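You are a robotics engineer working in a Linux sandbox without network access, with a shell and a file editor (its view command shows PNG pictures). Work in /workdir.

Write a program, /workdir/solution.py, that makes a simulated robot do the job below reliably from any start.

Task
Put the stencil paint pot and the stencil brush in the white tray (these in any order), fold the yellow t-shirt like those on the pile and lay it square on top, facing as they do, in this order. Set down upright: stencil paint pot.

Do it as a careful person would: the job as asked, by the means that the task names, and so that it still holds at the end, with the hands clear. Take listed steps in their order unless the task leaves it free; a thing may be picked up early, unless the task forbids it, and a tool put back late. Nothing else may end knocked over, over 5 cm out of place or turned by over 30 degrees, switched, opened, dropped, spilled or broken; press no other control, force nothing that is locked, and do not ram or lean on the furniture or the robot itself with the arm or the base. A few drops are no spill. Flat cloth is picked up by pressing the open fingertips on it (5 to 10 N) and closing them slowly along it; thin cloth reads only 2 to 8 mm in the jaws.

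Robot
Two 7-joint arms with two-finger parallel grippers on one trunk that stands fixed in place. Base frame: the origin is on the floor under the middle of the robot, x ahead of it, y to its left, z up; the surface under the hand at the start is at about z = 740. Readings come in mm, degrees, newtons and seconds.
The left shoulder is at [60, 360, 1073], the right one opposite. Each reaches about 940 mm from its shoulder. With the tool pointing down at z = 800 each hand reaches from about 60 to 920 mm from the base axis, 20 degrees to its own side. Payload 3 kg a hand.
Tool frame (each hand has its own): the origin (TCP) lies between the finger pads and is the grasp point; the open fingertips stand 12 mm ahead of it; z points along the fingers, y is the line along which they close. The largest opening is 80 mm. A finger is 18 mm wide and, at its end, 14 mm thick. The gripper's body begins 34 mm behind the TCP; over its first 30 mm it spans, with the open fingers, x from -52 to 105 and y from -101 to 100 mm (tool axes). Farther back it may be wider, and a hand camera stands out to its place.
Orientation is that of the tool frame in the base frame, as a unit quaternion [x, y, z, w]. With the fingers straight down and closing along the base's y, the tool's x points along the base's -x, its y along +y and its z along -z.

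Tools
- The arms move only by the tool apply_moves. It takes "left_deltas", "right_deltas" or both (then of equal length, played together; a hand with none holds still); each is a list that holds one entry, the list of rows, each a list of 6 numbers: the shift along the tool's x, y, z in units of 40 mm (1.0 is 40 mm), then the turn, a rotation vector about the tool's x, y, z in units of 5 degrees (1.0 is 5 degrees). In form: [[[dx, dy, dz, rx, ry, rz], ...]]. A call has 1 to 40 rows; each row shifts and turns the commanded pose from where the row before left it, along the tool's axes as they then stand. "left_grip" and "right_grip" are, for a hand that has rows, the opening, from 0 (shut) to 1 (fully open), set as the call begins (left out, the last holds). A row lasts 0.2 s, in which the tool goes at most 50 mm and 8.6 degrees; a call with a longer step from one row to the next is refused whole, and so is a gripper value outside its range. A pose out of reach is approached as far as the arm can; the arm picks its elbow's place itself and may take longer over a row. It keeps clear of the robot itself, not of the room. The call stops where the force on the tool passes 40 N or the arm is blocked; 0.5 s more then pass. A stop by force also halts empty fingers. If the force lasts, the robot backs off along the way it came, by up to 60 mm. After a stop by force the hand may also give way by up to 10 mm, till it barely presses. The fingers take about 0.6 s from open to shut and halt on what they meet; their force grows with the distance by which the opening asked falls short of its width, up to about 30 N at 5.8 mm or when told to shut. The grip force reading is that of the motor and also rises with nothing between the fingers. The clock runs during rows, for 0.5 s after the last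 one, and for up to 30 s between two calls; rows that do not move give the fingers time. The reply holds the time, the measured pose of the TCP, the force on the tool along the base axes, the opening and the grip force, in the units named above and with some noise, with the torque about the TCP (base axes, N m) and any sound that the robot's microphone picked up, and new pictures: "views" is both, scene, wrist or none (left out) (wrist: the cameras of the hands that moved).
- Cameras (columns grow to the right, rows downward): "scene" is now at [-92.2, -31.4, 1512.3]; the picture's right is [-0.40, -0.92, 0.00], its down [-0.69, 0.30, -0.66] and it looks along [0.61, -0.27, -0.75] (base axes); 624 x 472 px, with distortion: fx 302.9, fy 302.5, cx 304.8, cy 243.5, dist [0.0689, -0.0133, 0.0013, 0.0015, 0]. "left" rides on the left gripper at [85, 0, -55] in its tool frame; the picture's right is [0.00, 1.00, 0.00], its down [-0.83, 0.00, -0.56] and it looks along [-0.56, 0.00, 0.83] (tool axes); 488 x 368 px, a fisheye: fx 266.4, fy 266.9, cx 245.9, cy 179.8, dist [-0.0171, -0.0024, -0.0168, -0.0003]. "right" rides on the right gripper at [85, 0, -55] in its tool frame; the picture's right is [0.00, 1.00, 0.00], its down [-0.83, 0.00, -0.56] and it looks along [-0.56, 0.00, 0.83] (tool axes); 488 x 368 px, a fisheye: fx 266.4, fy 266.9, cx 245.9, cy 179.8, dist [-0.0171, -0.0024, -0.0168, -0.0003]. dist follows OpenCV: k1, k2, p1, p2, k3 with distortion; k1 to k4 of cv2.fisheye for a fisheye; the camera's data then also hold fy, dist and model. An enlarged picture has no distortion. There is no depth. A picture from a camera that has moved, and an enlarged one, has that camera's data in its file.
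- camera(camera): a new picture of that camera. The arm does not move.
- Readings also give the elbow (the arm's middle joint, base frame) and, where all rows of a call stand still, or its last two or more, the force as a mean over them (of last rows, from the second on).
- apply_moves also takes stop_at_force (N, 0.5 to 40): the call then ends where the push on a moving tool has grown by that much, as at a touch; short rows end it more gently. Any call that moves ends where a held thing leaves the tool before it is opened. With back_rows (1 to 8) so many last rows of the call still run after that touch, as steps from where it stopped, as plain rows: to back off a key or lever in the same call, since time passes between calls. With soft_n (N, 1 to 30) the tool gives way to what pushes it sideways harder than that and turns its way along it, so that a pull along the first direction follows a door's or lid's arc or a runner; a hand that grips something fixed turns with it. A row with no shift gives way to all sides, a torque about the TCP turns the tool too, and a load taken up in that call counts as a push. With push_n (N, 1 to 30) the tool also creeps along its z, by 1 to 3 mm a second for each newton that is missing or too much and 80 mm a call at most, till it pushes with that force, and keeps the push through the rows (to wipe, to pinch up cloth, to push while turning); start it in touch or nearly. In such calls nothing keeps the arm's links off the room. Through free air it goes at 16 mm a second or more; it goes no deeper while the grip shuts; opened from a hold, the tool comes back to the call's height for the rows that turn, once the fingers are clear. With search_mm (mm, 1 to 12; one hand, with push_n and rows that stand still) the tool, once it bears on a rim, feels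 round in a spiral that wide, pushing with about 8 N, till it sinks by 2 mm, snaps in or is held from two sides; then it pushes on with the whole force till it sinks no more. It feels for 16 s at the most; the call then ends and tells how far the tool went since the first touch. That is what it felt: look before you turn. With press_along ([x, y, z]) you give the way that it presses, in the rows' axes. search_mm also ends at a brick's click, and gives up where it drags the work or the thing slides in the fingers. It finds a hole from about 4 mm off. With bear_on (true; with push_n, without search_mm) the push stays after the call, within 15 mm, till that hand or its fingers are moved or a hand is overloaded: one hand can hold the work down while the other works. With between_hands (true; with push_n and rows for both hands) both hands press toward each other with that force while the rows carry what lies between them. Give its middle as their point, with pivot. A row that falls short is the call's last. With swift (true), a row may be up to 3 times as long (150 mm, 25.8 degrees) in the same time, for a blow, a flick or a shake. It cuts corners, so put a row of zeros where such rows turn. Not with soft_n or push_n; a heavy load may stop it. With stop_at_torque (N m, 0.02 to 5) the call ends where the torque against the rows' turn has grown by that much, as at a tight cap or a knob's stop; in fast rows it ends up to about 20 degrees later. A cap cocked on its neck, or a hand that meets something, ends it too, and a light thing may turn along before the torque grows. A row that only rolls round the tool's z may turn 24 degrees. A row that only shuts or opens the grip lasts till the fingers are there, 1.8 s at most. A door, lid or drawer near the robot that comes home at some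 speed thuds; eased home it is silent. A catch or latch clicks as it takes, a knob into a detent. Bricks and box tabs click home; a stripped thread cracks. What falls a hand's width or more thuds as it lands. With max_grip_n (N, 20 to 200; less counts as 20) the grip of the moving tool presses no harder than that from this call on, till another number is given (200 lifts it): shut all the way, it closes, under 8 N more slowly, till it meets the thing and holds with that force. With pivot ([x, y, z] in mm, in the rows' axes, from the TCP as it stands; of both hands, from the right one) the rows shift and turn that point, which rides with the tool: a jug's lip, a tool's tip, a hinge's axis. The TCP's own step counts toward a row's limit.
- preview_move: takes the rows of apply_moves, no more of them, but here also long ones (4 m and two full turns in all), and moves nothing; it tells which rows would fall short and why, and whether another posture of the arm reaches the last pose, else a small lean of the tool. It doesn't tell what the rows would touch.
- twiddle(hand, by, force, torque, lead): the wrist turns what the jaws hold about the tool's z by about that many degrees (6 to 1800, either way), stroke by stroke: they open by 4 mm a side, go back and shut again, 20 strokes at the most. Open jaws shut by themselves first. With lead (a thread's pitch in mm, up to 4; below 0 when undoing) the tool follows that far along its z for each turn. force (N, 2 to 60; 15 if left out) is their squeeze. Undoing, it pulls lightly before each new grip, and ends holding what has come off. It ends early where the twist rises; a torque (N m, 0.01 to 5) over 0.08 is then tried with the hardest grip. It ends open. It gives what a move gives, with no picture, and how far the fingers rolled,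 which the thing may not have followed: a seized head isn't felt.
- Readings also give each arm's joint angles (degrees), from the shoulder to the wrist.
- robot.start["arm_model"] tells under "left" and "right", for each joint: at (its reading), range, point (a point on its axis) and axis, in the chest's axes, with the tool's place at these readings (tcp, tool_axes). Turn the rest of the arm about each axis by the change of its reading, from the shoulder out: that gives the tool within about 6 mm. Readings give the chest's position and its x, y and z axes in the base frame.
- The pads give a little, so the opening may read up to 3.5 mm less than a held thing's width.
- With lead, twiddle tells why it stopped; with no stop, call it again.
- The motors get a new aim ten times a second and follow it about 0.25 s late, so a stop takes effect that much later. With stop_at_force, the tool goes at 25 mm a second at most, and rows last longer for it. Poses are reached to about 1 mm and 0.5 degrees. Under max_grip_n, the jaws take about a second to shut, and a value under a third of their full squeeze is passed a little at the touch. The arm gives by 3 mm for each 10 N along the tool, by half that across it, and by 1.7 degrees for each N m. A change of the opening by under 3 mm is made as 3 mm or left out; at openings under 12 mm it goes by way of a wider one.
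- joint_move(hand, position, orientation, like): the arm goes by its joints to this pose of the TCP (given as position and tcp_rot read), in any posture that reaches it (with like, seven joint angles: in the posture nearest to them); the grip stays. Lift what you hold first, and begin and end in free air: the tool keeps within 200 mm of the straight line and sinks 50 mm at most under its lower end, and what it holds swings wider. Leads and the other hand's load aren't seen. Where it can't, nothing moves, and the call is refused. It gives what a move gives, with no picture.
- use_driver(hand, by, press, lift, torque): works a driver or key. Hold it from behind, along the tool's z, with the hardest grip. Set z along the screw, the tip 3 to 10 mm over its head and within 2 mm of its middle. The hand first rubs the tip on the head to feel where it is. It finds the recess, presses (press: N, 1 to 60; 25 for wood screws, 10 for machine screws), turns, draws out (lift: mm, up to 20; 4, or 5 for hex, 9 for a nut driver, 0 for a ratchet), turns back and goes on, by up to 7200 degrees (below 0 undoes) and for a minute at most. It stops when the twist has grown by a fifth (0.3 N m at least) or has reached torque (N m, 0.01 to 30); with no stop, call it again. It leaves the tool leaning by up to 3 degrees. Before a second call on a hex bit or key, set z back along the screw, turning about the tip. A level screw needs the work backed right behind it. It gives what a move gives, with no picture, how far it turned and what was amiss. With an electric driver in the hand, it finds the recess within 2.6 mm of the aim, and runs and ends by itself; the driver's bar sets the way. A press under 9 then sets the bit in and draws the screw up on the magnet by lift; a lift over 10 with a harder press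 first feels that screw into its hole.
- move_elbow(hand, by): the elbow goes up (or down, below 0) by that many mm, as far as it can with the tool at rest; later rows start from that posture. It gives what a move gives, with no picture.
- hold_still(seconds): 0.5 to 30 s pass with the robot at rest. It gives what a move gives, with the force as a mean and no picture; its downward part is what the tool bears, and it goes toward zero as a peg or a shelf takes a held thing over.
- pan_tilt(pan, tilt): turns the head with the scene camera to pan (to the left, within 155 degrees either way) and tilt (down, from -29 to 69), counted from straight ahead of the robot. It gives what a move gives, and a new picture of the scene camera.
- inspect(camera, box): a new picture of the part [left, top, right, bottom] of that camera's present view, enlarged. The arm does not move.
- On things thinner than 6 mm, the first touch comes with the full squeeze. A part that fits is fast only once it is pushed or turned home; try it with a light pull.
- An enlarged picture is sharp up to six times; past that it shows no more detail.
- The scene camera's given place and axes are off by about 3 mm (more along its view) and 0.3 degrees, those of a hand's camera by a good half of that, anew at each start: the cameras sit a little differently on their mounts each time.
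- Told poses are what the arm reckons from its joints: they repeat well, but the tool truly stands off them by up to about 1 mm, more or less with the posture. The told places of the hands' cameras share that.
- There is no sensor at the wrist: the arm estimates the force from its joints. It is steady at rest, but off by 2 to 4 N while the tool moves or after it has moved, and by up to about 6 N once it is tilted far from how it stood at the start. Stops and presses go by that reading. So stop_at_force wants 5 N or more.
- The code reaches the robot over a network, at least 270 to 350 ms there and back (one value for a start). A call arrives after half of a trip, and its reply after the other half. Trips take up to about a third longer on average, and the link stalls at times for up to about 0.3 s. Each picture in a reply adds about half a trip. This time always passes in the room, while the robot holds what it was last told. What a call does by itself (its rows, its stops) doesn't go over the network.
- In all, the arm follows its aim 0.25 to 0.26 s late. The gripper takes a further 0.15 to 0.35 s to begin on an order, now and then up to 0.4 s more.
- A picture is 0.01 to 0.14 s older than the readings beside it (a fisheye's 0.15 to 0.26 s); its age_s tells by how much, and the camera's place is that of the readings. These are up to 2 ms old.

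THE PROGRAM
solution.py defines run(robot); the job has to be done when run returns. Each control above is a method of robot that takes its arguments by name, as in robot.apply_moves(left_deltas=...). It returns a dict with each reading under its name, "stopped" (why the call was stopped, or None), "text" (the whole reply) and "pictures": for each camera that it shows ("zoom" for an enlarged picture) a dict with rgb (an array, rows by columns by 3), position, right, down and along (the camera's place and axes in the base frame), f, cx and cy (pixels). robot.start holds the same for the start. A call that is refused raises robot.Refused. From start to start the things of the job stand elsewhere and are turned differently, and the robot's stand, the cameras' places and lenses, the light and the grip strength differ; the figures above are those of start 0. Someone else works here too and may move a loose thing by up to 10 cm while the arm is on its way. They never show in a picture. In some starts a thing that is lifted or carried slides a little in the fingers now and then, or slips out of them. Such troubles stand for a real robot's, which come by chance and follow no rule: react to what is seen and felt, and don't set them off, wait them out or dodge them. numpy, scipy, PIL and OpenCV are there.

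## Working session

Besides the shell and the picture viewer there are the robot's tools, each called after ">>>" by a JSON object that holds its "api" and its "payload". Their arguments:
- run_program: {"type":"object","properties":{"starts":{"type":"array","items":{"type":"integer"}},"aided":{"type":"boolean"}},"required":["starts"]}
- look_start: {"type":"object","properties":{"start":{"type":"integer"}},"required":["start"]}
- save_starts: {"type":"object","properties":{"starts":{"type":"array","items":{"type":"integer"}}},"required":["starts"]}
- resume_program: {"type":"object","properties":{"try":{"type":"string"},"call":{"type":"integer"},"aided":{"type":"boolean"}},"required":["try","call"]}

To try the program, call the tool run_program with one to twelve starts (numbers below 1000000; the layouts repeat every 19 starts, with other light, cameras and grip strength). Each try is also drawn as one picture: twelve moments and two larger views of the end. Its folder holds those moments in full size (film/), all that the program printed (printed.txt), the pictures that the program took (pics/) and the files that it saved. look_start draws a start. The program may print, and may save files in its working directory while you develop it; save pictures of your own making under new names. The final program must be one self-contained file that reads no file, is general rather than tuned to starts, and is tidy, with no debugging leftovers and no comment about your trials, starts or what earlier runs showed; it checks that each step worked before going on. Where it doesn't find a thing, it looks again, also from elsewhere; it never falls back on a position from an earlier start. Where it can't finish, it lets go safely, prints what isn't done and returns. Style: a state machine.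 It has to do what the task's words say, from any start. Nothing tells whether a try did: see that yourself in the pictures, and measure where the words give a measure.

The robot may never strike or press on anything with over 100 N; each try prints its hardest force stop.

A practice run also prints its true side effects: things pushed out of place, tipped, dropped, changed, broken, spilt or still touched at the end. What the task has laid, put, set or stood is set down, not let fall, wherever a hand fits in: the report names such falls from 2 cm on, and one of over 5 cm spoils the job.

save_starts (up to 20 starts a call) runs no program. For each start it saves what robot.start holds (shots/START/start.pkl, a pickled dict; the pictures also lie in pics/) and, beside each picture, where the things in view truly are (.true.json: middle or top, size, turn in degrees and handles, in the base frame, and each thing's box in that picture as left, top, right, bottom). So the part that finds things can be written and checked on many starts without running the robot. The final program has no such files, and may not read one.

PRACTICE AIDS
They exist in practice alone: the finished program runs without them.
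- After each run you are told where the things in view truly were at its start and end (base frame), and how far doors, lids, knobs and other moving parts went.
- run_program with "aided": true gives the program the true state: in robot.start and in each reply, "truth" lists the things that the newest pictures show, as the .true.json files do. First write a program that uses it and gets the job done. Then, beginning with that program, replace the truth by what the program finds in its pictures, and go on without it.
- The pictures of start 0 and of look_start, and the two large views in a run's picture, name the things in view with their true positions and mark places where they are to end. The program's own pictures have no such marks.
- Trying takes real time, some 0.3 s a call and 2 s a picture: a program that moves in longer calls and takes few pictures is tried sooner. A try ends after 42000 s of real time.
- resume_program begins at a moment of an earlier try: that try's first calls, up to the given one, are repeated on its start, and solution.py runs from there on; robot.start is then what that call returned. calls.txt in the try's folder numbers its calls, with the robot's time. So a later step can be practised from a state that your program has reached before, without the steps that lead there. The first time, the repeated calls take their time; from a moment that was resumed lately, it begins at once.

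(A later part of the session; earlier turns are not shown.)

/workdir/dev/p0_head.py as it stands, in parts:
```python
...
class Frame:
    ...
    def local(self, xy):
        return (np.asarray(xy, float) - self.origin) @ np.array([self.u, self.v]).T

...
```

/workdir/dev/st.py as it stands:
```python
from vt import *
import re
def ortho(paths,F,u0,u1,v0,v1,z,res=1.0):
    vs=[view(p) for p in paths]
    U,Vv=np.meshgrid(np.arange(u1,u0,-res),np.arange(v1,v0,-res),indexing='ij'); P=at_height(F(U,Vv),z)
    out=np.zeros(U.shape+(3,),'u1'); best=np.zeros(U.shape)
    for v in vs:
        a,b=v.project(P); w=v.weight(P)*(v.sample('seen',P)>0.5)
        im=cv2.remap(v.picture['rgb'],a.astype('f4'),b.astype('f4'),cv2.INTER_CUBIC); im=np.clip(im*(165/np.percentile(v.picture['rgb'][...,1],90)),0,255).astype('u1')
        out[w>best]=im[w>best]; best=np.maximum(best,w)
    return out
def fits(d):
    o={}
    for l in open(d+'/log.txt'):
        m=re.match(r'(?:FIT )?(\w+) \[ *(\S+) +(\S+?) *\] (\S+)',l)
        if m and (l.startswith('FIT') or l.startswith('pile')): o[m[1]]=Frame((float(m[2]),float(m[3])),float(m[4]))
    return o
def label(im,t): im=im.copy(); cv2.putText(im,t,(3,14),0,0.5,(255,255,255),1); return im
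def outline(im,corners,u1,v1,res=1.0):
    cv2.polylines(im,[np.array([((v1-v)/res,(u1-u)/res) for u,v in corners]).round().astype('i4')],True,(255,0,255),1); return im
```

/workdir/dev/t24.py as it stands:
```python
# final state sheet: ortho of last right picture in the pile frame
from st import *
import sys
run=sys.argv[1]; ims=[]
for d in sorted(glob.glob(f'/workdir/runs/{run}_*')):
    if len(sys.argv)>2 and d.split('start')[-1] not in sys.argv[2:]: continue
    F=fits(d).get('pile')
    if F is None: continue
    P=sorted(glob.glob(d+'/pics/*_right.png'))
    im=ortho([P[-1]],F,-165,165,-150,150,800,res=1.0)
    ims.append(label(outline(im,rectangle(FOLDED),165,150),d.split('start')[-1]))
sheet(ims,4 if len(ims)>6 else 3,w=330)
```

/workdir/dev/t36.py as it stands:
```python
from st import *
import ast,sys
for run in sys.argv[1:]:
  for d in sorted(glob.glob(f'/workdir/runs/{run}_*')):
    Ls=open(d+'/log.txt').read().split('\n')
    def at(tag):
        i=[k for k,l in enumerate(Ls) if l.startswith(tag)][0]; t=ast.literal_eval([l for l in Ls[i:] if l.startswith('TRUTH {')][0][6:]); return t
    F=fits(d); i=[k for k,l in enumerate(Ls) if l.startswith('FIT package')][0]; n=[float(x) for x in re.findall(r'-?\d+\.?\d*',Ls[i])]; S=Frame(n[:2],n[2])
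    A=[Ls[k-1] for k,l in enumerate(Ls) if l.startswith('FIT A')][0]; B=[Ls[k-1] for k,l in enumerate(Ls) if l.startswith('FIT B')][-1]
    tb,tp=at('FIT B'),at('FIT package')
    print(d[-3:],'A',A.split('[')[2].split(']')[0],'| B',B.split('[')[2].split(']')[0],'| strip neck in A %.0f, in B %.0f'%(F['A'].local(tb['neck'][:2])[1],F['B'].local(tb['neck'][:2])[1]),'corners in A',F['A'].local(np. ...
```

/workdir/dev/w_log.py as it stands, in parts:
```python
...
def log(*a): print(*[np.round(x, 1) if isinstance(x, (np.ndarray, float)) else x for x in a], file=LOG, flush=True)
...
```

>>> {"api": "run_program", "payload": {"starts": [159,168,169,170,171,172,173,174,175,176,177,187], "aided": true}}

```text
start 159: the program ran to its end; ended at 234 s after 88 calls; force stops 0; side effects: none; picture: runs/028_start159/film.png
truly, at the start (base frame, mm): stencil paint pot middle [657.0, 348.0, 766.0], turned 115.0 degrees; white tray inside top [799.0, 147.0, 744.0], turned 121.0 degrees; stencil brush middle [608.0, 134.0, 782.0], turned 122.0 degrees; yellow t-shirt middle [626.0, -244.0, 742.0], its own corners (two of the hem, then the upper outer ends) [[379.0, -102.0, 742.0], [413.0, -434.0, 742.0], [766.0, -483.0, 743.0], [714.0, 19.0, 743.0]], the middle of its top edge [828.0, -223.0, 742.0], 100% lying open; white tray middle [799.0, 147.0, 760.0], turned 121.0 degrees
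truly, at the end (base frame, mm): stencil paint pot middle [787.0, 120.0, 770.0], turned 115.0 degrees; white tray inside top [799.0, 147.0, 744.0], turned 121.0 degrees; stencil brush middle [805.0, 198.0, 786.0], turned 128.0 degrees; yellow t-shirt middle [528.0, -647.0, 794.0], its own corners (two of the hem, then the upper outer ends) [[625.0, -605.0, 784.0], [628.0, -691.0, 791.0], [542.0, -611.0, 793.0], [573.0, -708.0, 800.0]], the middle of its top edge [640.0, -633.0, 778.0], 27% lying open; folded yellow t-shirt middle [524.0, -647.0, 771.0], turned -83.0 degrees; folded yellow t-shirt middle [536.0, -638.0, 750.0], turned -86.0 degrees; white tray middle [799.0, 147.0, 760.0], turned 121.0 degrees
Done.

start 168: the program ran to its end; ended at 239 s after 93 calls; force stops 0; side effects: none; picture: runs/028_start168/film.png
truly, at the start (base frame, mm): stencil paint pot middle [534.0, -41.0, 766.0], turned -77.0 degrees; white tray inside top [646.0, 127.0, 744.0], turned -155.0 degrees; stencil brush middle [706.0, -57.0, 782.0], turned -21.0 degrees; yellow t-shirt middle [753.0, -383.0, 742.0], its own corners (two of the hem, then the upper outer ends) [[507.0, -239.0, 742.0], [538.0, -567.0, 741.0], [891.0, -624.0, 743.0], [844.0, -122.0, 743.0]], the middle of its top edge [955.0, -365.0, 742.0], 100% lying open; white tray middle [646.0, 127.0, 760.0], turned -155.0 degrees; folded yellow t-shirt middle [618.0, -662.0, 772.0], turned -105.0 degrees; folded yellow t-shirt middle [627.0, -661.0, 751.0], turned -107.0 degrees
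truly, at the end (base frame, mm): stencil paint pot middle [645.0, 100.0, 770.0], turned -75.0 degrees; white tray inside top [646.0, 127.0, 744.0], turned -155.0 degrees; stencil brush middle [669.0, 173.0, 786.0], turned -24.0 degrees; yellow t-shirt middle [611.0, -655.0, 795.0], its own corners (two of the hem, then the upper outer ends) [[720.0, -630.0, 787.0], [695.0, -714.0, 789.0], [640.0, -620.0, 801.0], [630.0, -723.0, 796.0]], the middle of its top edge [722.0, -682.0, 783.0], 27% lying open; folded yellow t-shirt middle [613.0, -660.0, 771.0], turned -103.0 degrees; folded yellow t-shirt middle [627.0, -661.0, 750.0], turned -107.0 degrees; white tray middle [646.0, 127.0, 760.0], turned -155.0 degrees
Done.

start 169: the program ran to its end; ended at 269 s after 101 calls; force stops 0; side effects: none; picture: runs/028_start169/film.png
truly, at the start (base frame, mm): stencil paint pot middle [592.0, 117.0, 766.0], turned -104.0 degrees; white tray inside top [744.0, 296.0, 744.0], turned 160.0 degrees; stencil brush middle [514.0, 212.0, 782.0], turned -119.0 degrees; yellow t-shirt middle [681.0, -260.0, 742.0], its own corners (two of the hem, then the upper outer ends) [[433.0, -120.0, 742.0], [469.0, -451.0, 742.0], [823.0, -499.0, 743.0], [767.0, 3.0, 743.0]], the middle of its top edge [883.0, -238.0, 742.0], 100% lying open; white tray middle [744.0, 296.0, 760.0], turned 160.0 degrees
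truly, at the end (base frame, mm): stencil paint pot middle [749.0, 268.0, 770.0], turned -15.0 degrees; white tray inside top [744.0, 296.0, 744.0], turned 160.0 degrees; stencil brush middle [716.0, 341.0, 786.0], turned -122.0 degrees; yellow t-shirt middle [676.0, -660.0, 795.0], its own corners (two of the hem, then the upper outer ends) [[757.0, -598.0, 787.0], [781.0, -671.0, 788.0], [686.0, -625.0, 789.0], [734.0, -706.0, 802.0]], the middle of its top edge [788.0, -625.0, 783.0], 27% lying open; folded yellow t-shirt middle [683.0, -657.0, 771.0], turned -72.0 degrees; folded yellow t-shirt middle [693.0, -646.0, 750.0], turned -75.0 degrees; white tray middle [744.0, 296.0, 760.0], turned 160.0 degrees
Setback: the stencil paint pot slipped from the fingers
Done.

start 170: the program ran to its end; ended at 229 s after 92 calls; force stops 0; side effects: none; picture: runs/028_start170/film.png
truly, at the start (base frame, mm): stencil paint pot middle [571.0, 301.0, 766.0], turned -41.0 degrees; white tray inside top [774.0, 205.0, 744.0], turned -103.0 degrees; stencil brush middle [494.0, 78.0, 782.0], turned 169.0 degrees; yellow t-shirt middle [689.0, -230.0, 742.0], its own corners (two of the hem, then the upper outer ends) [[460.0, -61.0, 742.0], [456.0, -394.0, 742.0], [801.0, -483.0, 743.0], [807.0, 21.0, 743.0]], the middle of its top edge [892.0, -232.0, 742.0], 100% lying open; white tray middle [774.0, 205.0, 760.0], turned -103.0 degrees
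truly, at the end (base frame, mm): stencil paint pot middle [767.0, 171.0, 770.0], turned -47.0 degrees; white tray inside top [774.0, 205.0, 744.0], turned -103.0 degrees; stencil brush middle [756.0, 249.0, 786.0], turned 175.0 degrees; yellow t-shirt middle [578.0, -522.0, 794.0], its own corners (two of the hem, then the upper outer ends) [[682.0, -485.0, 792.0], [676.0, -576.0, 788.0], [592.0, -474.0, 794.0], [612.0, -584.0, 798.0]], the middle of its top edge [690.0, -529.0, 781.0], 27% lying open; folded yellow t-shirt middle [576.0, -522.0, 771.0], turned -89.0 degrees; folded yellow t-shirt middle [593.0, -520.0, 750.0], turned -93.0 degrees; white tray middle [774.0, 205.0, 760.0], turned -103.0 degrees
Done.

start 171: the program ran to its end; ended at 294 s after 110 calls; force stops 0; side effects: none; picture: runs/028_start171/film.png
truly, at the start (base frame, mm): stencil paint pot middle [577.0, 28.0, 766.0], turned 112.0 degrees; white tray inside top [755.0, 34.0, 744.0], turned -117.0 degrees; stencil brush middle [429.0, -153.0, 782.0], turned -145.0 degrees; yellow t-shirt middle [660.0, -396.0, 742.0], its own corners (two of the hem, then the upper outer ends) [[423.0, -236.0, 742.0], [433.0, -569.0, 742.0], [781.0, -645.0, 743.0], [767.0, -140.0, 743.0]], the middle of its top edge [862.0, -390.0, 742.0], 100% lying open; white tray middle [755.0, 34.0, 760.0], turned -117.0 degrees
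truly, at the end (base frame, mm): stencil paint pot middle [742.0, 6.0, 770.0], turned 12.0 degrees; white tray inside top [757.0, 33.0, 744.0], turned -117.0 degrees; stencil brush middle [751.0, 83.0, 786.0], turned -146.0 degrees; yellow t-shirt middle [566.0, -800.0, 795.0], its own corners (two of the hem, then the upper outer ends) [[675.0, -801.0, 793.0], [636.0, -877.0, 790.0], [594.0, -782.0, 799.0], [574.0, -868.0, 803.0]], the middle of its top edge [673.0, -834.0, 783.0], 27% lying open; folded yellow t-shirt middle [571.0, -803.0, 771.0], turned -111.0 degrees; folded yellow t-shirt middle [581.0, -799.0, 750.0], turned -115.0 degrees
Setback: the stencil paint pot slipped from the fingers
Done.

start 172: the program ran to its end; ended at 240 s after 92 calls; force stops 0; side effects: none; picture: runs/028_start172/film.png
truly, at the start (base frame, mm): stencil paint pot middle [467.0, 75.0, 766.0], turned 13.0 degrees; white tray inside top [764.0, 139.0, 744.0], turned -107.0 degrees; stencil brush middle [599.0, 117.0, 782.0], turned 178.0 degrees; yellow t-shirt middle [671.0, -241.0, 742.0], its own corners (two of the hem, then the upper outer ends) [[408.0, -131.0, 742.0], [484.0, -456.0, 742.0], [840.0, -460.0, 743.0], [725.0, 31.0, 743.0]], the middle of its top edge [868.0, -194.0, 742.0], 100% lying open; white tray middle [764.0, 139.0, 760.0], turned -107.0 degrees; folded yellow t-shirt middle [540.0, -590.0, 771.0], turned -115.0 degrees
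truly, at the end (base frame, mm): stencil paint pot middle [759.0, 106.0, 770.0], turned 15.0 degrees; white tray inside top [764.0, 139.0, 744.0], turned -107.0 degrees; stencil brush middle [748.0, 186.0, 786.0], turned -175.0 degrees; yellow t-shirt middle [531.0, -579.0, 794.0], its own corners (two of the hem, then the upper outer ends) [[637.0, -587.0, 801.0], [614.0, -648.0, 789.0], [557.0, -551.0, 798.0], [533.0, -648.0, 798.0]], the middle of its top edge [635.0, -626.0, 783.0], 26% lying open; folded yellow t-shirt middle [539.0, -589.0, 771.0], turned -114.0 degrees; folded yellow t-shirt middle [549.0, -585.0, 750.0], turned -118.0 degrees; white tray middle [764.0, 139.0, 760.0], turned -107.0 degrees
Done.

start 173: the program ran to its end; ended at 242 s after 91 calls; force stops 0; side effects: none; picture: runs/028_start173/film.png
truly, at the start (base frame, mm): stencil paint pot middle [426.0, 58.0, 766.0], turned -70.0 degrees; white tray inside top [802.0, 236.0, 744.0], turned -57.0 degrees; stencil brush middle [573.0, 248.0, 782.0], turned -64.0 degrees; yellow t-shirt middle [731.0, -197.0, 742.0], its own corners (two of the hem, then the upper outer ends) [[465.0, -96.0, 742.0], [550.0, -418.0, 742.0], [906.0, -412.0, 743.0], [777.0, 76.0, 743.0]], the middle of its top edge [927.0, -146.0, 742.0], 100% lying open; white tray middle [802.0, 236.0, 760.0], turned -57.0 degrees
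truly, at the end (base frame, mm): stencil paint pot middle [825.0, 210.0, 770.0], turned -70.0 degrees; white tray inside top [802.0, 236.0, 744.0], turned -57.0 degrees; stencil brush middle [808.0, 287.0, 786.0], turned -62.0 degrees; yellow t-shirt middle [597.0, -657.0, 795.0], its own corners (two of the hem, then the upper outer ends) [[708.0, -638.0, 787.0], [692.0, -712.0, 790.0], [615.0, -627.0, 791.0], [616.0, -720.0, 799.0]], the middle of its top edge [712.0, -675.0, 783.0], 26% lying open; folded yellow t-shirt middle [604.0, -666.0, 771.0], turned -103.0 degrees; folded yellow t-shirt middle [619.0, -667.0, 750.0], turned -107.0 degrees; white tray middle [802.0, 236.0, 760.0], turned -57.0 degrees
Done.

start 174: the program ran to its end; ended at 242 s after 90 calls; force stops 0; side effects: none; picture: runs/028_start174/film.png
truly, at the start (base frame, mm): stencil paint pot middle [471.0, 50.0, 766.0], turned -8.0 degrees; white tray inside top [819.0, 114.0, 744.0], turned -71.0 degrees; stencil brush middle [609.0, 90.0, 782.0], turned -15.0 degrees; yellow t-shirt middle [678.0, -316.0, 742.0], its own corners (two of the hem, then the upper outer ends) [[430.0, -176.0, 742.0], [466.0, -507.0, 742.0], [820.0, -554.0, 743.0], [764.0, -53.0, 743.0]], the middle of its top edge [880.0, -294.0, 742.0], 100% lying open; white tray middle [819.0, 114.0, 760.0], turned -71.0 degrees
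truly, at the end (base frame, mm): stencil paint pot middle [803.0, 102.0, 770.0], turned -3.0 degrees; white tray inside top [819.0, 114.0, 744.0], turned -71.0 degrees; stencil brush middle [817.0, 156.0, 786.0], turned -22.0 degrees; yellow t-shirt middle [771.0, -734.0, 793.0], its own corners (two of the hem, then the upper outer ends) [[871.0, -688.0, 791.0], [870.0, -775.0, 790.0], [788.0, -697.0, 790.0], [813.0, -795.0, 800.0]], the middle of its top edge [888.0, -735.0, 783.0], 28% lying open; folded yellow t-shirt middle [781.0, -737.0, 771.0], turned -92.0 degrees; folded yellow t-shirt middle [791.0, -736.0, 750.0], turned -95.0 degrees
Done.

start 175: the program ran to its end; ended at 234 s after 90 calls; force stops 0; side effects: none; picture: runs/028_start175/film.png
truly, at the start (base frame, mm): stencil paint pot middle [642.0, 60.0, 766.0], turned -145.0 degrees; white tray inside top [805.0, 196.0, 744.0], turned -98.0 degrees; stencil brush middle [578.0, 274.0, 782.0], turned -46.0 degrees; yellow t-shirt middle [657.0, -246.0, 742.0], its own corners (two of the hem, then the upper outer ends) [[425.0, -80.0, 742.0], [426.0, -413.0, 742.0], [772.0, -498.0, 743.0], [771.0, 7.0, 743.0]], the middle of its top edge [860.0, -245.0, 742.0], 100% lying open; white tray middle [805.0, 196.0, 760.0], turned -98.0 degrees
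truly, at the end (base frame, mm): stencil paint pot middle [803.0, 162.0, 770.0], turned -144.0 degrees; white tray inside top [805.0, 196.0, 744.0], turned -98.0 degrees; stencil brush middle [834.0, 233.0, 786.0], turned -49.0 degrees; yellow t-shirt middle [689.0, -725.0, 795.0], its own corners (two of the hem, then the upper outer ends) [[763.0, -652.0, 791.0], [797.0, -711.0, 791.0], [685.0, -693.0, 802.0], [756.0, -754.0, 796.0]], the middle of its top edge [777.0, -661.0, 783.0], 28% lying open; folded yellow t-shirt middle [687.0, -726.0, 771.0], turned -61.0 degrees; folded yellow t-shirt middle [697.0, -721.0, 750.0], turned -66.0 degrees; white tray middle [805.0, 196.0, 760.0], turned -98.0 degrees
Done.

start 176: the program ran to its end; ended at 235 s after 91 calls; force stops 0; side effects: none; picture: runs/028_start176/film.png
truly, at the start (base frame, mm): stencil paint pot middle [559.0, 21.0, 766.0], turned 111.0 degrees; white tray inside top [725.0, 159.0, 744.0], turned -73.0 degrees; stencil brush middle [583.0, 368.0, 782.0], turned -22.0 degrees; yellow t-shirt middle [788.0, -217.0, 742.0], its own corners (two of the hem, then the upper outer ends) [[534.0, -88.0, 742.0], [585.0, -417.0, 742.0], [940.0, -449.0, 743.0], [862.0, 49.0, 743.0]], the middle of its top edge [989.0, -186.0, 742.0], 100% lying open; white tray middle [725.0, 159.0, 760.0], turned -73.0 degrees
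truly, at the end (base frame, mm): stencil paint pot middle [734.0, 129.0, 770.0], turned 112.0 degrees; white tray inside top [725.0, 159.0, 744.0], turned -73.0 degrees; stencil brush middle [744.0, 208.0, 786.0], turned -25.0 degrees; yellow t-shirt middle [622.0, -536.0, 793.0], its own corners (two of the hem, then the upper outer ends) [[727.0, -525.0, 787.0], [703.0, -599.0, 792.0], [659.0, -517.0, 790.0], [651.0, -603.0, 802.0]], the middle of its top edge [737.0, -552.0, 781.0], 28% lying open; folded yellow t-shirt middle [623.0, -537.0, 771.0], turned -100.0 degrees; folded yellow t-shirt middle [634.0, -540.0, 750.0], turned -103.0 degrees; white tray middle [725.0, 159.0, 760.0], turned -73.0 degrees
Done.

start 177: the program ran to its end; ended at 240 s after 92 calls; force stops 0; side effects: none; picture: runs/028_start177/film.png
truly, at the start (base frame, mm): stencil paint pot middle [473.0, 173.0, 766.0], turned -66.0 degrees; white tray inside top [731.0, 85.0, 744.0], turned -172.0 degrees; stencil brush middle [592.0, 1.0, 782.0], turned 94.0 degrees; yellow t-shirt middle [687.0, -309.0, 742.0], its own corners (two of the hem, then the upper outer ends) [[444.0, -161.0, 742.0], [469.0, -493.0, 742.0], [821.0, -552.0, 743.0], [783.0, -49.0, 743.0]], the middle of its top edge [890.0, -294.0, 742.0], 100% lying open; white tray middle [731.0, 85.0, 760.0], turned -172.0 degrees
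truly, at the end (base frame, mm): stencil paint pot middle [726.0, 59.0, 770.0], turned -64.0 degrees; white tray inside top [731.0, 85.0, 744.0], turned -172.0 degrees; stencil brush middle [764.0, 120.0, 786.0], turned 90.0 degrees; yellow t-shirt middle [724.0, -768.0, 794.0], its own corners (two of the hem, then the upper outer ends) [[839.0, -754.0, 786.0], [811.0, -838.0, 788.0], [752.0, -729.0, 790.0], [738.0, -839.0, 801.0]], the middle of its top edge [830.0, -808.0, 783.0], 27% lying open; folded yellow t-shirt middle [729.0, -769.0, 771.0], turned -103.0 degrees; folded yellow t-shirt middle [739.0, -770.0, 750.0], turned -106.0 degrees; white tray middle [731.0, 85.0, 760.0], turned -172.0 degrees
Done.

start 187: the program ran to its end; ended at 234 s after 92 calls; force stops 0; side effects: none; picture: runs/028_start187/film.png
truly, at the start (base frame, mm): stencil paint pot middle [534.0, -41.0, 766.0], turned -77.0 degrees; white tray inside top [646.0, 127.0, 744.0], turned -155.0 degrees; stencil brush middle [706.0, -57.0, 782.0], turned -21.0 degrees; yellow t-shirt middle [753.0, -383.0, 742.0], its own corners (two of the hem, then the upper outer ends) [[507.0, -239.0, 742.0], [538.0, -567.0, 741.0], [891.0, -624.0, 743.0], [844.0, -122.0, 743.0]], the middle of its top edge [955.0, -365.0, 742.0], 100% lying open; white tray middle [646.0, 127.0, 760.0], turned -155.0 degrees
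truly, at the end (base frame, mm): stencil paint pot middle [649.0, 101.0, 770.0], turned -73.0 degrees; white tray inside top [646.0, 127.0, 744.0], turned -155.0 degrees; stencil brush middle [669.0, 171.0, 786.0], turned -25.0 degrees; yellow t-shirt middle [614.0, -658.0, 794.0], its own corners (two of the hem, then the upper outer ends) [[733.0, -642.0, 783.0], [698.0, -717.0, 791.0], [644.0, -623.0, 791.0], [633.0, -726.0, 798.0]], the middle of its top edge [725.0, -685.0, 783.0], 27% lying open; folded yellow t-shirt middle [618.0, -662.0, 771.0], turned -105.0 degrees; folded yellow t-shirt middle [627.0, -661.0, 750.0], turned -107.0 degrees; white tray middle [646.0, 127.0, 760.0], turned -155.0 degrees
Done.
```

```bash
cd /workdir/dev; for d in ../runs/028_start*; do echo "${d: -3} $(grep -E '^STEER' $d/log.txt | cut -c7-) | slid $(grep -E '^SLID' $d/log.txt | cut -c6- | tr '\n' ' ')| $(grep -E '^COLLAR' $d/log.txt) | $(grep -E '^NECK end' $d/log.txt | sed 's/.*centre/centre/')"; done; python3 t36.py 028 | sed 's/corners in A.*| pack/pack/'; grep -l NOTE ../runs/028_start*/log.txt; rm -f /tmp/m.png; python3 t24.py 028
```

```text
159 turn -8.5 askew 1.6 aside 8.2 high False | slid -1.0 0.0 0.0 | COLLAR [117.    6.5] 0.6 | centre [ 0.3 -3. ] neck [113.1  -2.6] 778.0 top 816.0
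168 turn -11.5 askew 1.6 aside 12.5 high 0 | slid 3.0 4.0 4.0 | COLLAR [109.5  18.5] 0.5 | centre [-9.6  0. ] neck [104.6   3.1] 783.0 top 822.0
169 turn -13.0 askew 1.6 aside 14.9 high True | slid 0.5 2.0 2.0 | COLLAR [99.  5.] 0.7 | centre [-12.6  -0.9] neck [104.8  -1.7] 783.0 top 839.0
170 turn -10.0 askew 1.6 aside 10.3 high 0 | slid 2.0 4.0 5.0 | COLLAR [103.5  -1. ] 0.7 | centre [-6.2 -4.3] neck [106.   -8.3] 781.0 top 818.0
171 turn -13.0 askew 1.9 aside 13.9 high True | slid -4.0 -3.0 0.0 | COLLAR [103.5   5. ] 0.6 | centre [-9.1 -2.8] neck [102.6   8.5] 783.0 top 835.0
172 turn -11.5 askew 1.6 aside 12.5 high 0 | slid 0.0 0.0 1.0 | COLLAR [99.   9.5] 0.7 | centre [-14.5   1.6] neck [99.6  5.3] 783.0 top 814.0
173 turn -4.0 askew 1.6 aside 1.3 high True | slid 2.0 3.0 4.0 | COLLAR [93. 20.] 0.6 | centre [-16.2   4.3] neck [99.6 16.5] 783.0 top 825.0
174 turn None askew 11.8 aside -29.1 high 0 | slid 0.0 2.0 1.0 | COLLAR [100.5  11. ] 0.7 | centre [-13.7   1.7] neck [103.2   6.1] 783.0 top 818.0
175 turn -14.5 askew 1.5 aside 17.3 high True | slid -2.0 0.0 1.0 | COLLAR [111.  26.] 0.6 | centre [-2.7  1.3] neck [104.9  17.8] 783.0 top 814.0
176 turn -2.5 askew 1.6 aside -1.0 high 0 | slid 2.0 3.0 4.0 | COLLAR [102.  14.] 0.6 | centre [-5.6 -0.9] neck [110.4   4.6] 781.0 top 820.0
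177 turn None askew 8.1 aside -19.1 high True | slid -3.0 -2.0 -2.0 | COLLAR [100.5 -13. ] 0.7 | centre [-6.9 -5.5] neck [105.5 -19.8] 783.0 top 818.0
187 turn -8.5 askew 1.6 aside 8.0 high True | slid -5.0 -3.0 -2.0 | COLLAR [103.5   8. ] 0.7 | centre [-5.6 -0.5] neck [108.6   3.4] 783.0 top 823.0
159 A 89.6 80.3 | B 184.6 185.2 442.5 | strip neck in A 19, in B -6 pack neck -3
168 A 94.7 85.6 | B 187.  182.3 441.9 | strip neck in A 14, in B -5 pack neck -3
169 A 96.3 78.5 | B 185.7 186.6 439.8 | strip neck in A 22, in B -2 pack neck 4
170 A 86.3 90.  | B 186.7 182.9 442.3 | strip neck in A 20, in B 4 pack neck 7
171 A 88.8 87.7 | B 189.7 181.4 445.4 | strip neck in A 14, in B -4 pack neck 0
172 A 93.5 79.7 | B 185.4 183.7 443.3 | strip neck in A 23, in B -2 pack neck 4
173 A 95.4 77.9 | B 186.8 187.  442.5 | strip neck in A 20, in B -7 pack neck 3
174 A 93.7 87.5 | B 186.4 190.  443.7 | strip neck in A 19, in B -5 pack neck 1
175 A 87.6 85.9 | B 185.9 188.  444.6 | strip neck in A 14, in B -6 pack neck -2
176 A 93.4 82.4 | B 194.  194.2 443.  | strip neck in A 24, in B -5 pack neck -1
177 A 88.4 88.3 | B 182.2 179.  440.  | strip neck in A 16, in B 1 pack neck 5
187 A 93.7 87.5 | B 187.2 185.6 442.7 | strip neck in A 13, in B -4 pack neck 4
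../runs/028_start187/log.txt
```

View /tmp/m.png

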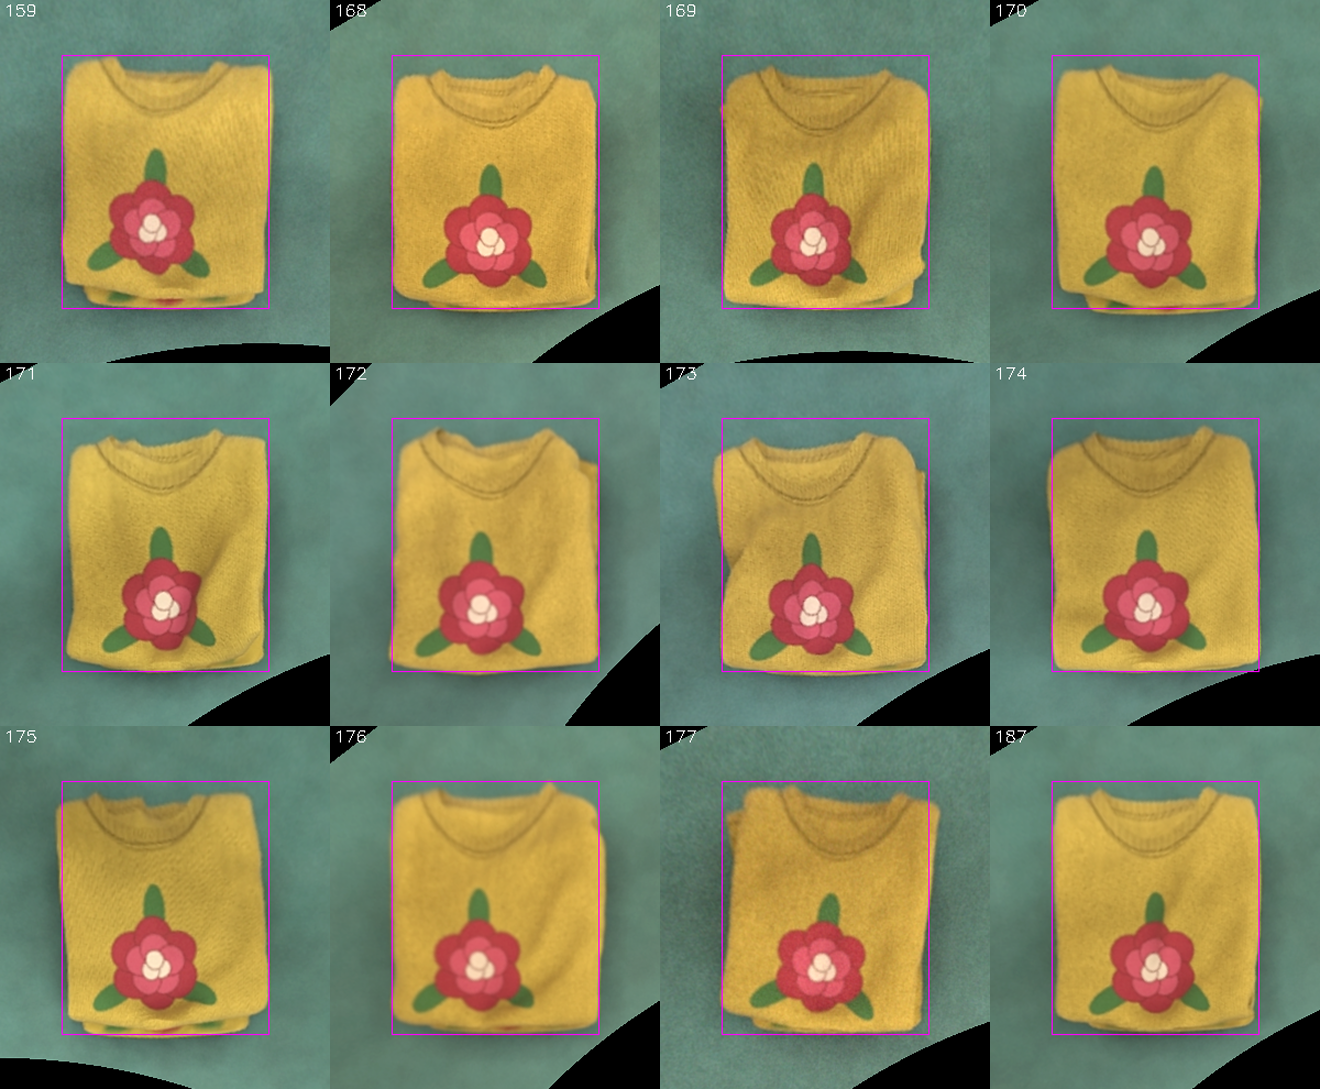

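```bash
cd /workdir/dev; grep -B2 -A2 NOTE ../runs/028_start187/log.txt | cut -c1-230; for k in 169 171; do echo == $k; grep -E "^(STATE|RAISED)|STOP|item" ../runs/028_start$k/log.txt | sed -n '1,/prepare_fold/p' | cut -c1-150; done; python3 - <<'EOF'
import glob,ast
for d in sorted(glob.glob('/workdir/runs/028_*')):
    T=[ast.literal_eval(l[6:]) for l in open(d+'/log.txt') if l.startswith('TRUTH {')]
    print(d[-3:],[t['top_z'] for t in T])
print(T[-1])
EOF
```

```text
STATE fold_first_side
   33 apply t 82.4 w362 | l 444 -288 867 4 0 0 F-1.5 gap 45.1 q [ 46  52  20 -18  59] el [ 127 1204] | r 830 -265 860 185 -0 0 F-1.3 gap 45.1 q [-13  63  35 -34  67] el [-382 1155]  right left
   NOTE left hand out of reach, approached as far as the arm can: row 24 (row 24: the arm would meet the other arm; short by 14.0 mm and 0.0 degrees)
   34 apply t 84.4 w365 | l 445 -299 795 5 -0 -0 F0.0 gap 45.1 q [ 48  62  18 -19  56] el [ 108 1153] | r 829 -265 795 185 0 -0 F-2.1 gap 45.1 q [-12  69  33 -36  62] el [-380 1124] 
   35 apply t 86.8 w377 | l 445 -299 757 5 -0 -0 F0.1 gap 45.1 q [ 49  66  17 -19  54] el [ 102 1128] | r 829 -264 756 185 0 -0 F-0.7 gap 45.1 q [-10  73  32 -36  60] el [-374 1097] 
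== 169
STATE look_around
   item stencil paint pot (True, '[592.2 117.9] -1.2') truth ([592.0, 117.0, 766.0], 0) ERR 0.9
   item stencil brush (True, '[513.1 211.9] 4.6') truth ([514.0, 212.0, 782.0], 0) ERR 0.9
STATE pick_up
   item stencil paint pot (True, '[592.9 118.8] 3.7') truth ([592.0, 117.0, 766.0], 0) ERR 2.0
   item stencil paint pot (True, '[593.  118.4] 5.8') truth ([592.0, 117.0, 766.0], 0) ERR 1.8
STATE put_in_tray
   8 apply t 21.7 w46 | l 624 148 833 -135 0 0 F-1.0 gap 0.0 q [  7  30  14 -12  35] el [ 313 1306] STOP stopped in row 4 (left hand): the held thing 
RAISED Setback('the stencil paint pot slipped from the fingers')
STATE look_for_item
   item stencil paint pot (True, '[595.7 123. ] 10.2') truth ([596.0, 123.0, 766.0], 0) ERR 0.3
STATE pick_up
   item stencil paint pot (True, '[597.5 124.8] 5.9') truth ([596.0, 123.0, 766.0], 0) ERR 2.3
   item stencil paint pot (True, '[596.7 124.5] 3.4') truth ([596.0, 123.0, 766.0], 0) ERR 1.7
STATE put_in_tray
   20 apply t 57.4 w114 | l 750 269 786 -95 0 0 F0.2 gap 41.2 q [10 48 -2  2 42] el [ 316 1224] STOP stopped in row 9 (left hand): the force on the to
STATE check_tray
   item stencil paint pot (True, '[749.2 268. ] 3.9') truth ([749.0, 268.0, 770.0], 0) ERR 0.2
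STATE pick_up
   item stencil brush (True, '[514.2 212. ] 1.8') truth ([514.0, 212.0, 782.0], 0) ERR 0.2
   item stencil brush (True, '[514. 212.] 3.3') truth ([514.0, 212.0, 782.0], 0) ERR 0.0
STATE put_in_tray
   31 apply t 82.6 w166 | l 717 341 813 -50 0 -1 F2.0 gap 23.2 q [ 9 40 -8  9 39] el [ 329 1265] STOP stopped in row 9 (left hand): the force on the t
STATE check_tray
   item stencil brush (True, '[716.3 341.4] 10.0') truth ([716.0, 341.0, 786.0], 0) ERR 0.5
STATE prepare_fold
== 171
STATE look_around
   item stencil paint pot (True, '[575.3  29.5] 2.5') truth ([577.0, 28.0, 766.0], 0) ERR 2.2
   item stencil brush None truth ([429.0, -153.0, 782.0], 0) 
   item stencil brush (True, '[ 430.1 -149.5] 3.6') truth ([429.0, -153.0, 782.0], 0) ERR 3.7
STATE pick_up
   item stencil paint pot (True, '[577.9  28.9] -7.9') truth ([577.0, 28.0, 766.0], 0) ERR 1.3
   item stencil paint pot (True, '[578.5  28.4] 8.4') truth ([577.0, 28.0, 766.0], 0) ERR 1.6
STATE put_in_tray
   8 apply t 20.4 w43 | l 677 14 832 -97 -0 0 F0.7 gap 9.8 q [24 45  7 -7 48] el [ 238 1238] STOP stopped in row 6 (left hand): the held thing left th
RAISED Setback('the stencil paint pot slipped from the fingers')
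STATE look_for_item
   item stencil paint pot (False, '[637.7  83.6] 43.8') truth ([639.0, 81.0, 761.0], 90) ERR 2.9
STATE pick_up
   item stencil paint pot (False, '[640.3  80.8] 43.0') truth ([639.0, 81.0, 761.0], 90) ERR 1.3
   item stencil paint pot (False, '[640.7  80.7] 42.8') truth ([639.0, 81.0, 761.0], 90) ERR 1.7
STATE stand_up
   20 apply t 52.2 w101 | l 581 120 775 -116 27 56 F1.8 gap 41.0 q [ 63  50 -25 -46  60] el [ 119 1221] STOP stopped in row 7 (left hand): the force o
STATE pick_up
   item stencil paint pot (True, '[586.4 133.3] 3.3') truth ([585.0, 132.0, 766.0], 0) ERR 2.0
   item stencil paint pot (True, '[599.8 192.2] 1.5') truth ([598.0, 191.0, 766.0], 0) ERR 2.2
   item stencil paint pot (True, '[599.4 192. ] 7.2') truth ([598.0, 191.0, 766.0], 0) ERR 1.8
   item stencil paint pot (True, '[599.8 191.8] 5.9') truth ([598.0, 191.0, 766.0], 0) ERR 2.0
STATE put_in_tray
   32 apply t 81.4 w162 | l 743 5 787 -100 -0 0 F1.5 gap 42.0 q [31 63 -6  6 56] el [ 203 1143] STOP stopped in row 10 (left hand): the force on the t
STATE check_tray
   item stencil paint pot (True, '[742.5   7. ] 5.3') truth ([742.0, 6.0, 770.0], 0) ERR 1.2
STATE pick_up
   item stencil brush (True, '[ 431.2 -151.2] 1.9') truth ([429.0, -153.0, 782.0], 0) ERR 2.9
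   item stencil brush (True, '[ 430.7 -152. ] 10.6') truth ([429.0, -153.0, 782.0], 0) ERR 2.0
STATE put_in_tray
   43 apply t 108.1 w217 | l 752 84 812 -70 0 -0 F2.6 gap 23.2 q [28 54 -9 10 52] el [ 227 1191] STOP stopped in row 10 (left hand): the force on the 
STATE check_tray
   item stencil brush (True, '[752.   84.6] 5.8') truth ([751.0, 83.0, 786.0], 0) ERR 1.8
STATE prepare_fold
159 [767.0, 776.0, 776.0, 776.0, 816.0]
168 [767.0, 778.0, 776.0, 776.0, 822.0]
169 [748.0, 769.0, 791.0, 786.0, 786.0, 839.0]
170 [770.0, 782.0, 778.0, 778.0, 818.0]
171 [748.0, 776.0, 785.0, 784.0, 784.0, 835.0]
172 [785.0, 772.0, 773.0, 773.0, 814.0]
173 [771.0, 775.0, 774.0, 774.0, 825.0]
174 [790.0, 773.0, 772.0, 772.0, 818.0]
175 [769.0, 775.0, 772.0, 772.0, 814.0]
176 [774.0, 775.0, 774.0, 774.0, 820.0]
177 [767.0, 776.0, 774.0, 774.0, 818.0]
187 [768.0, 778.0, 778.0, 778.0, 823.0]
{'name': 'yellow t-shirt', 'centre': [614.0, -658.0, 794.0], 'corners': [[502.0, -714.0, 804.0], [697.0, -770.0, 793.0], [739.0, -598.0, 799.0], [552.0, -547.0, 804.0]], 'top_z': 823.0, 'own_corners': [[733.0, -642.0, 783.0], [698.0, -717.0, 791.0], [644.0, -623.0, 791.0], [633.0, -726.0, 798.0]], 'lies_open': 0.27, 'neck': [725.0, -685.0, 783.0]}
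```

View /workdir/runs/028_start171/film.png

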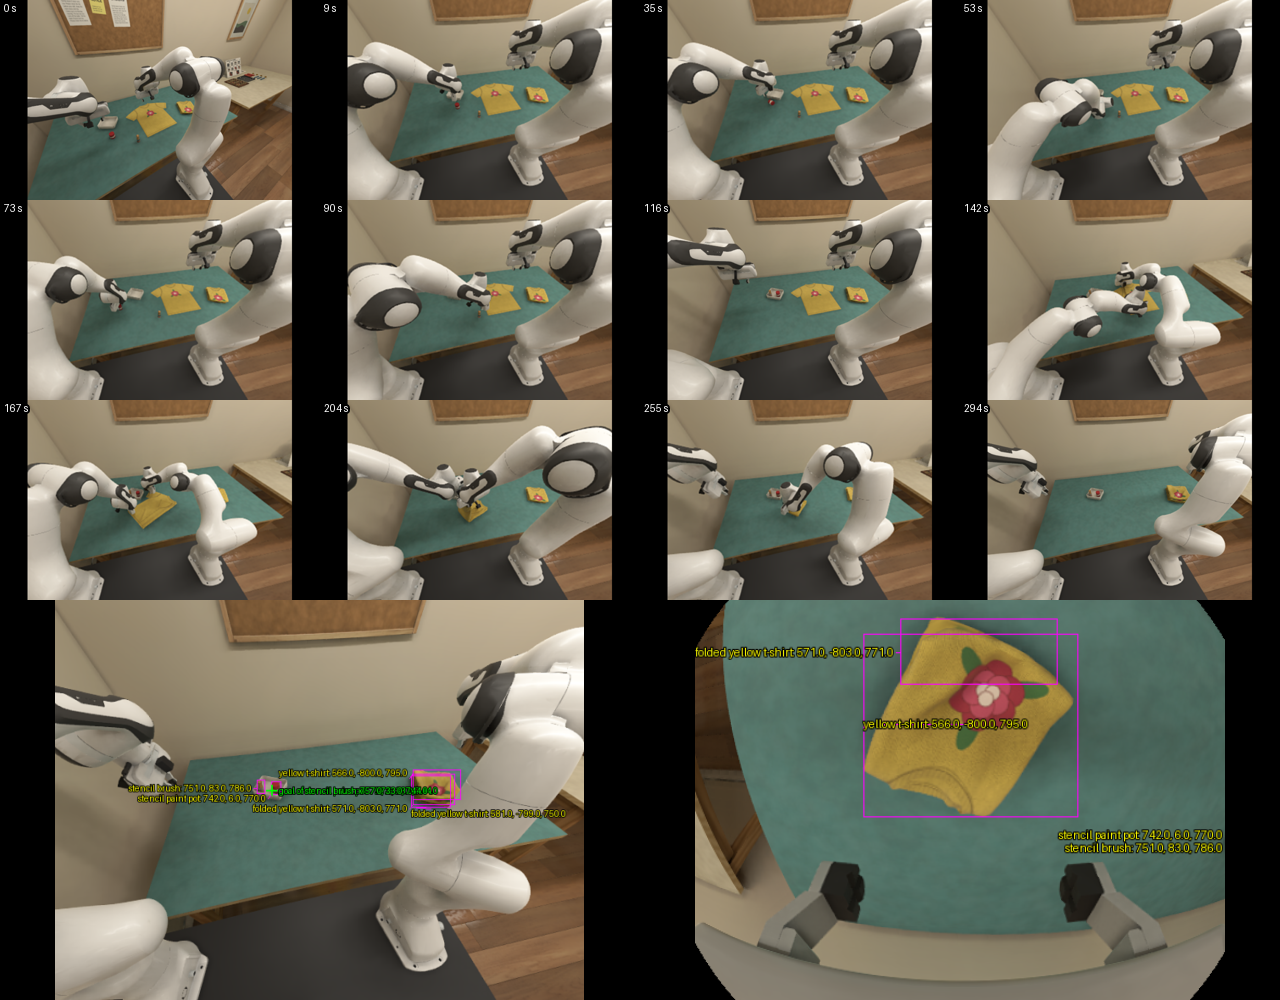

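```bash
cd /workdir/dev; cat > t43.py <<'EOF'
# true corners of the laid shirt in the true pile frame (from the logs)
from st import *
import ast,sys
for d in sorted(glob.glob(f'/workdir/runs/{sys.argv[1]}_*')):
    T=[ast.literal_eval(l[6:]) for l in open(d+'/log.txt') if l.startswith('TRUTH {')]; F=fits(d)['pile']; t=T[-1]
    c=F.local(np.array(t['corners'])[:,:2]); c=c[np.argsort(np.arctan2(c[:,1],c[:,0]))]
    print(d[-3:],c.round().astype(int).tolist(),'neck',F.local(t['neck'][:2]).round(),'top',t['top_z'])
EOF
python3 t43.py 028; cat t25.py; ls ../runs/028_start169/pics | tr '\n' ' '; grep -nE "^STATE|right$|left$" ../runs/028_start169/log.txt | sed -n '/check_second/,/turn_over/p' | cut -c1-60
```

```text
159 [[-101, -88], [107, -90], [109, 81], [-91, 90]] neck [113.  -3.] top 816.0
168 [[-105, -85], [100, -84], [95, 92], [-100, 88]] neck [105.   3.] top 822.0
169 [[-89, -79], [93, -78], [94, 87], [-109, 91]] neck [105.  -2.] top 839.0
170 [[-101, -92], [87, -99], [104, 82], [-97, 84]] neck [106.  -8.] top 818.0
171 [[-96, -73], [102, -90], [92, 91], [-101, 89]] neck [103.   9.] top 835.0
172 [[-104, -89], [114, -45], [92, 80], [-106, 90]] neck [100.   5.] top 814.0
173 [[-103, -88], [102, -60], [78, 101], [-108, 88]] neck [100.  16.] top 825.0
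174 [[-107, -90], [100, -70], [87, 95], [-113, 87]] neck [103.   6.] top 818.0
175 [[-91, -92], [109, -80], [97, 102], [-100, 87]] neck [105.  18.] top 814.0
176 [[-104, -89], [94, -81], [96, 93], [-102, 94]] neck [110.   5.] top 820.0
177 [[-109, -81], [88, -105], [91, 93], [-88, 91]] neck [106. -20.] top 818.0
187 [[-98, -84], [104, -86], [99, 91], [-95, 90]] neck [109.   3.] top 823.0
# per start: strip, package (ortho), after roll (raw), final
from st import *
import sys
run=sys.argv[1]; ims=[]
for d in sorted(glob.glob(f'/workdir/runs/{run}_*')):
    if len(sys.argv)>2 and d.split('start')[-1] not in sys.argv[2:]: continue
    F=fits(d); P=sorted(glob.glob(d+'/pics/*_right.png')); L=open(d+'/log.txt').read().split('\n')
    # states of each right picture
    st=[]; cur=None
    for l in L:
        if l.startswith('STATE'): cur=l.split()[1]
        elif re.match(r'\s+\d+ \w+ t ',l) and re.search(r'(?<!\()right( |$)',l.split(']')[-1].replace('(right hand)','')): st.append(cur)
    P=P[-len(st):]
    pk=[p for p,s in zip(P,st) if s=='check_fold'][0]
    ims.append(label(ortho([pk],F['package'],-150,150,-150,150,756,res=1.0),d.split('start')[-1]))
    ro=[p for p,s in zip(P,st) if s=='turn_over']
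    ims.append(load(ro[-1])['rgb'][:,60:428] if ro else np.zeros((300,300,3),'u1'))
    ims.append(outline(ortho([P[-1]],F['pile'],-150,150,-150,150,800,res=1.0),rectangle(FOLDED),150,150))
sheet(ims,6,w=260)
000_left.json 000_left.png 000_right.json 000_right.png 000_scene.json 000_scene.png 001_scene.json 001_scene.png 002_left.json 002_left.png 002_right.json 002_right.png 002_scene.json 002_scene.png 003_left.json 003_left.png 005_left.json 005_left.png 010_left.json 010_left.png 015_left.json 015_left.png 015_right.json 015_right.png 015_scene.json 015_scene.png 016_left.json 016_left.png 018_left.json 018_left.png 023_left.json 023_left.png 030_left.json 030_left.png 032_left.json 032_left.png 033_left.json 033_left.png 039_left.json 039_left.png 046_left.json 046_left.png 047_left.json 047_left.png 047_right.json 047_right.png 047_scene.json 047_scene.png 048_right.json 048_right.png 056_left.json 056_left.png 056_right.json 056_right.png 056_scene.json 056_scene.png 057_left.json 057_left.png 057_right.json 057_right.png 071_left.json 071_left.png 071_right.json 071_right.png 083_left.json 083_left.png 083_right.json 083_right.png 092_left.json 092_left.png 092_right.json 092_right.png 102_right.json 102_right.png 103_right.json 103_right.png 109_right.json 109_right.png 118_right.json 118_right.png 120_right.json 120_right.png 121_right.json 121_right.png 122_right.json 122_right.png 123_right.json 123_right.png 124_right.json 124_right.png 129_right.json 129_right.png 99:STATE check_second_side
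100:   63 apply t 167.3 w1380 | l 425 4 1021 -56 0 -0 F0.0 g
104:STATE fold_hem
111:   70 apply t 188.7 w1673 | l 527 -10 931 -145 8 -12 F1.
120:STATE check_fold
121:   78 apply t 207.9 w1941 | r 510 -162 1025 72 -0 -0 F-0
123:   79 apply t 211.8 w1948 | r 649 -670 1051 20 0 0 F-0.2
129:STATE line_up
134:   84 apply t 227.1 w2131 | r 540 -97 1025 76 0 0 F0.3 g
138:STATE line_up
140:STATE turn_over
```

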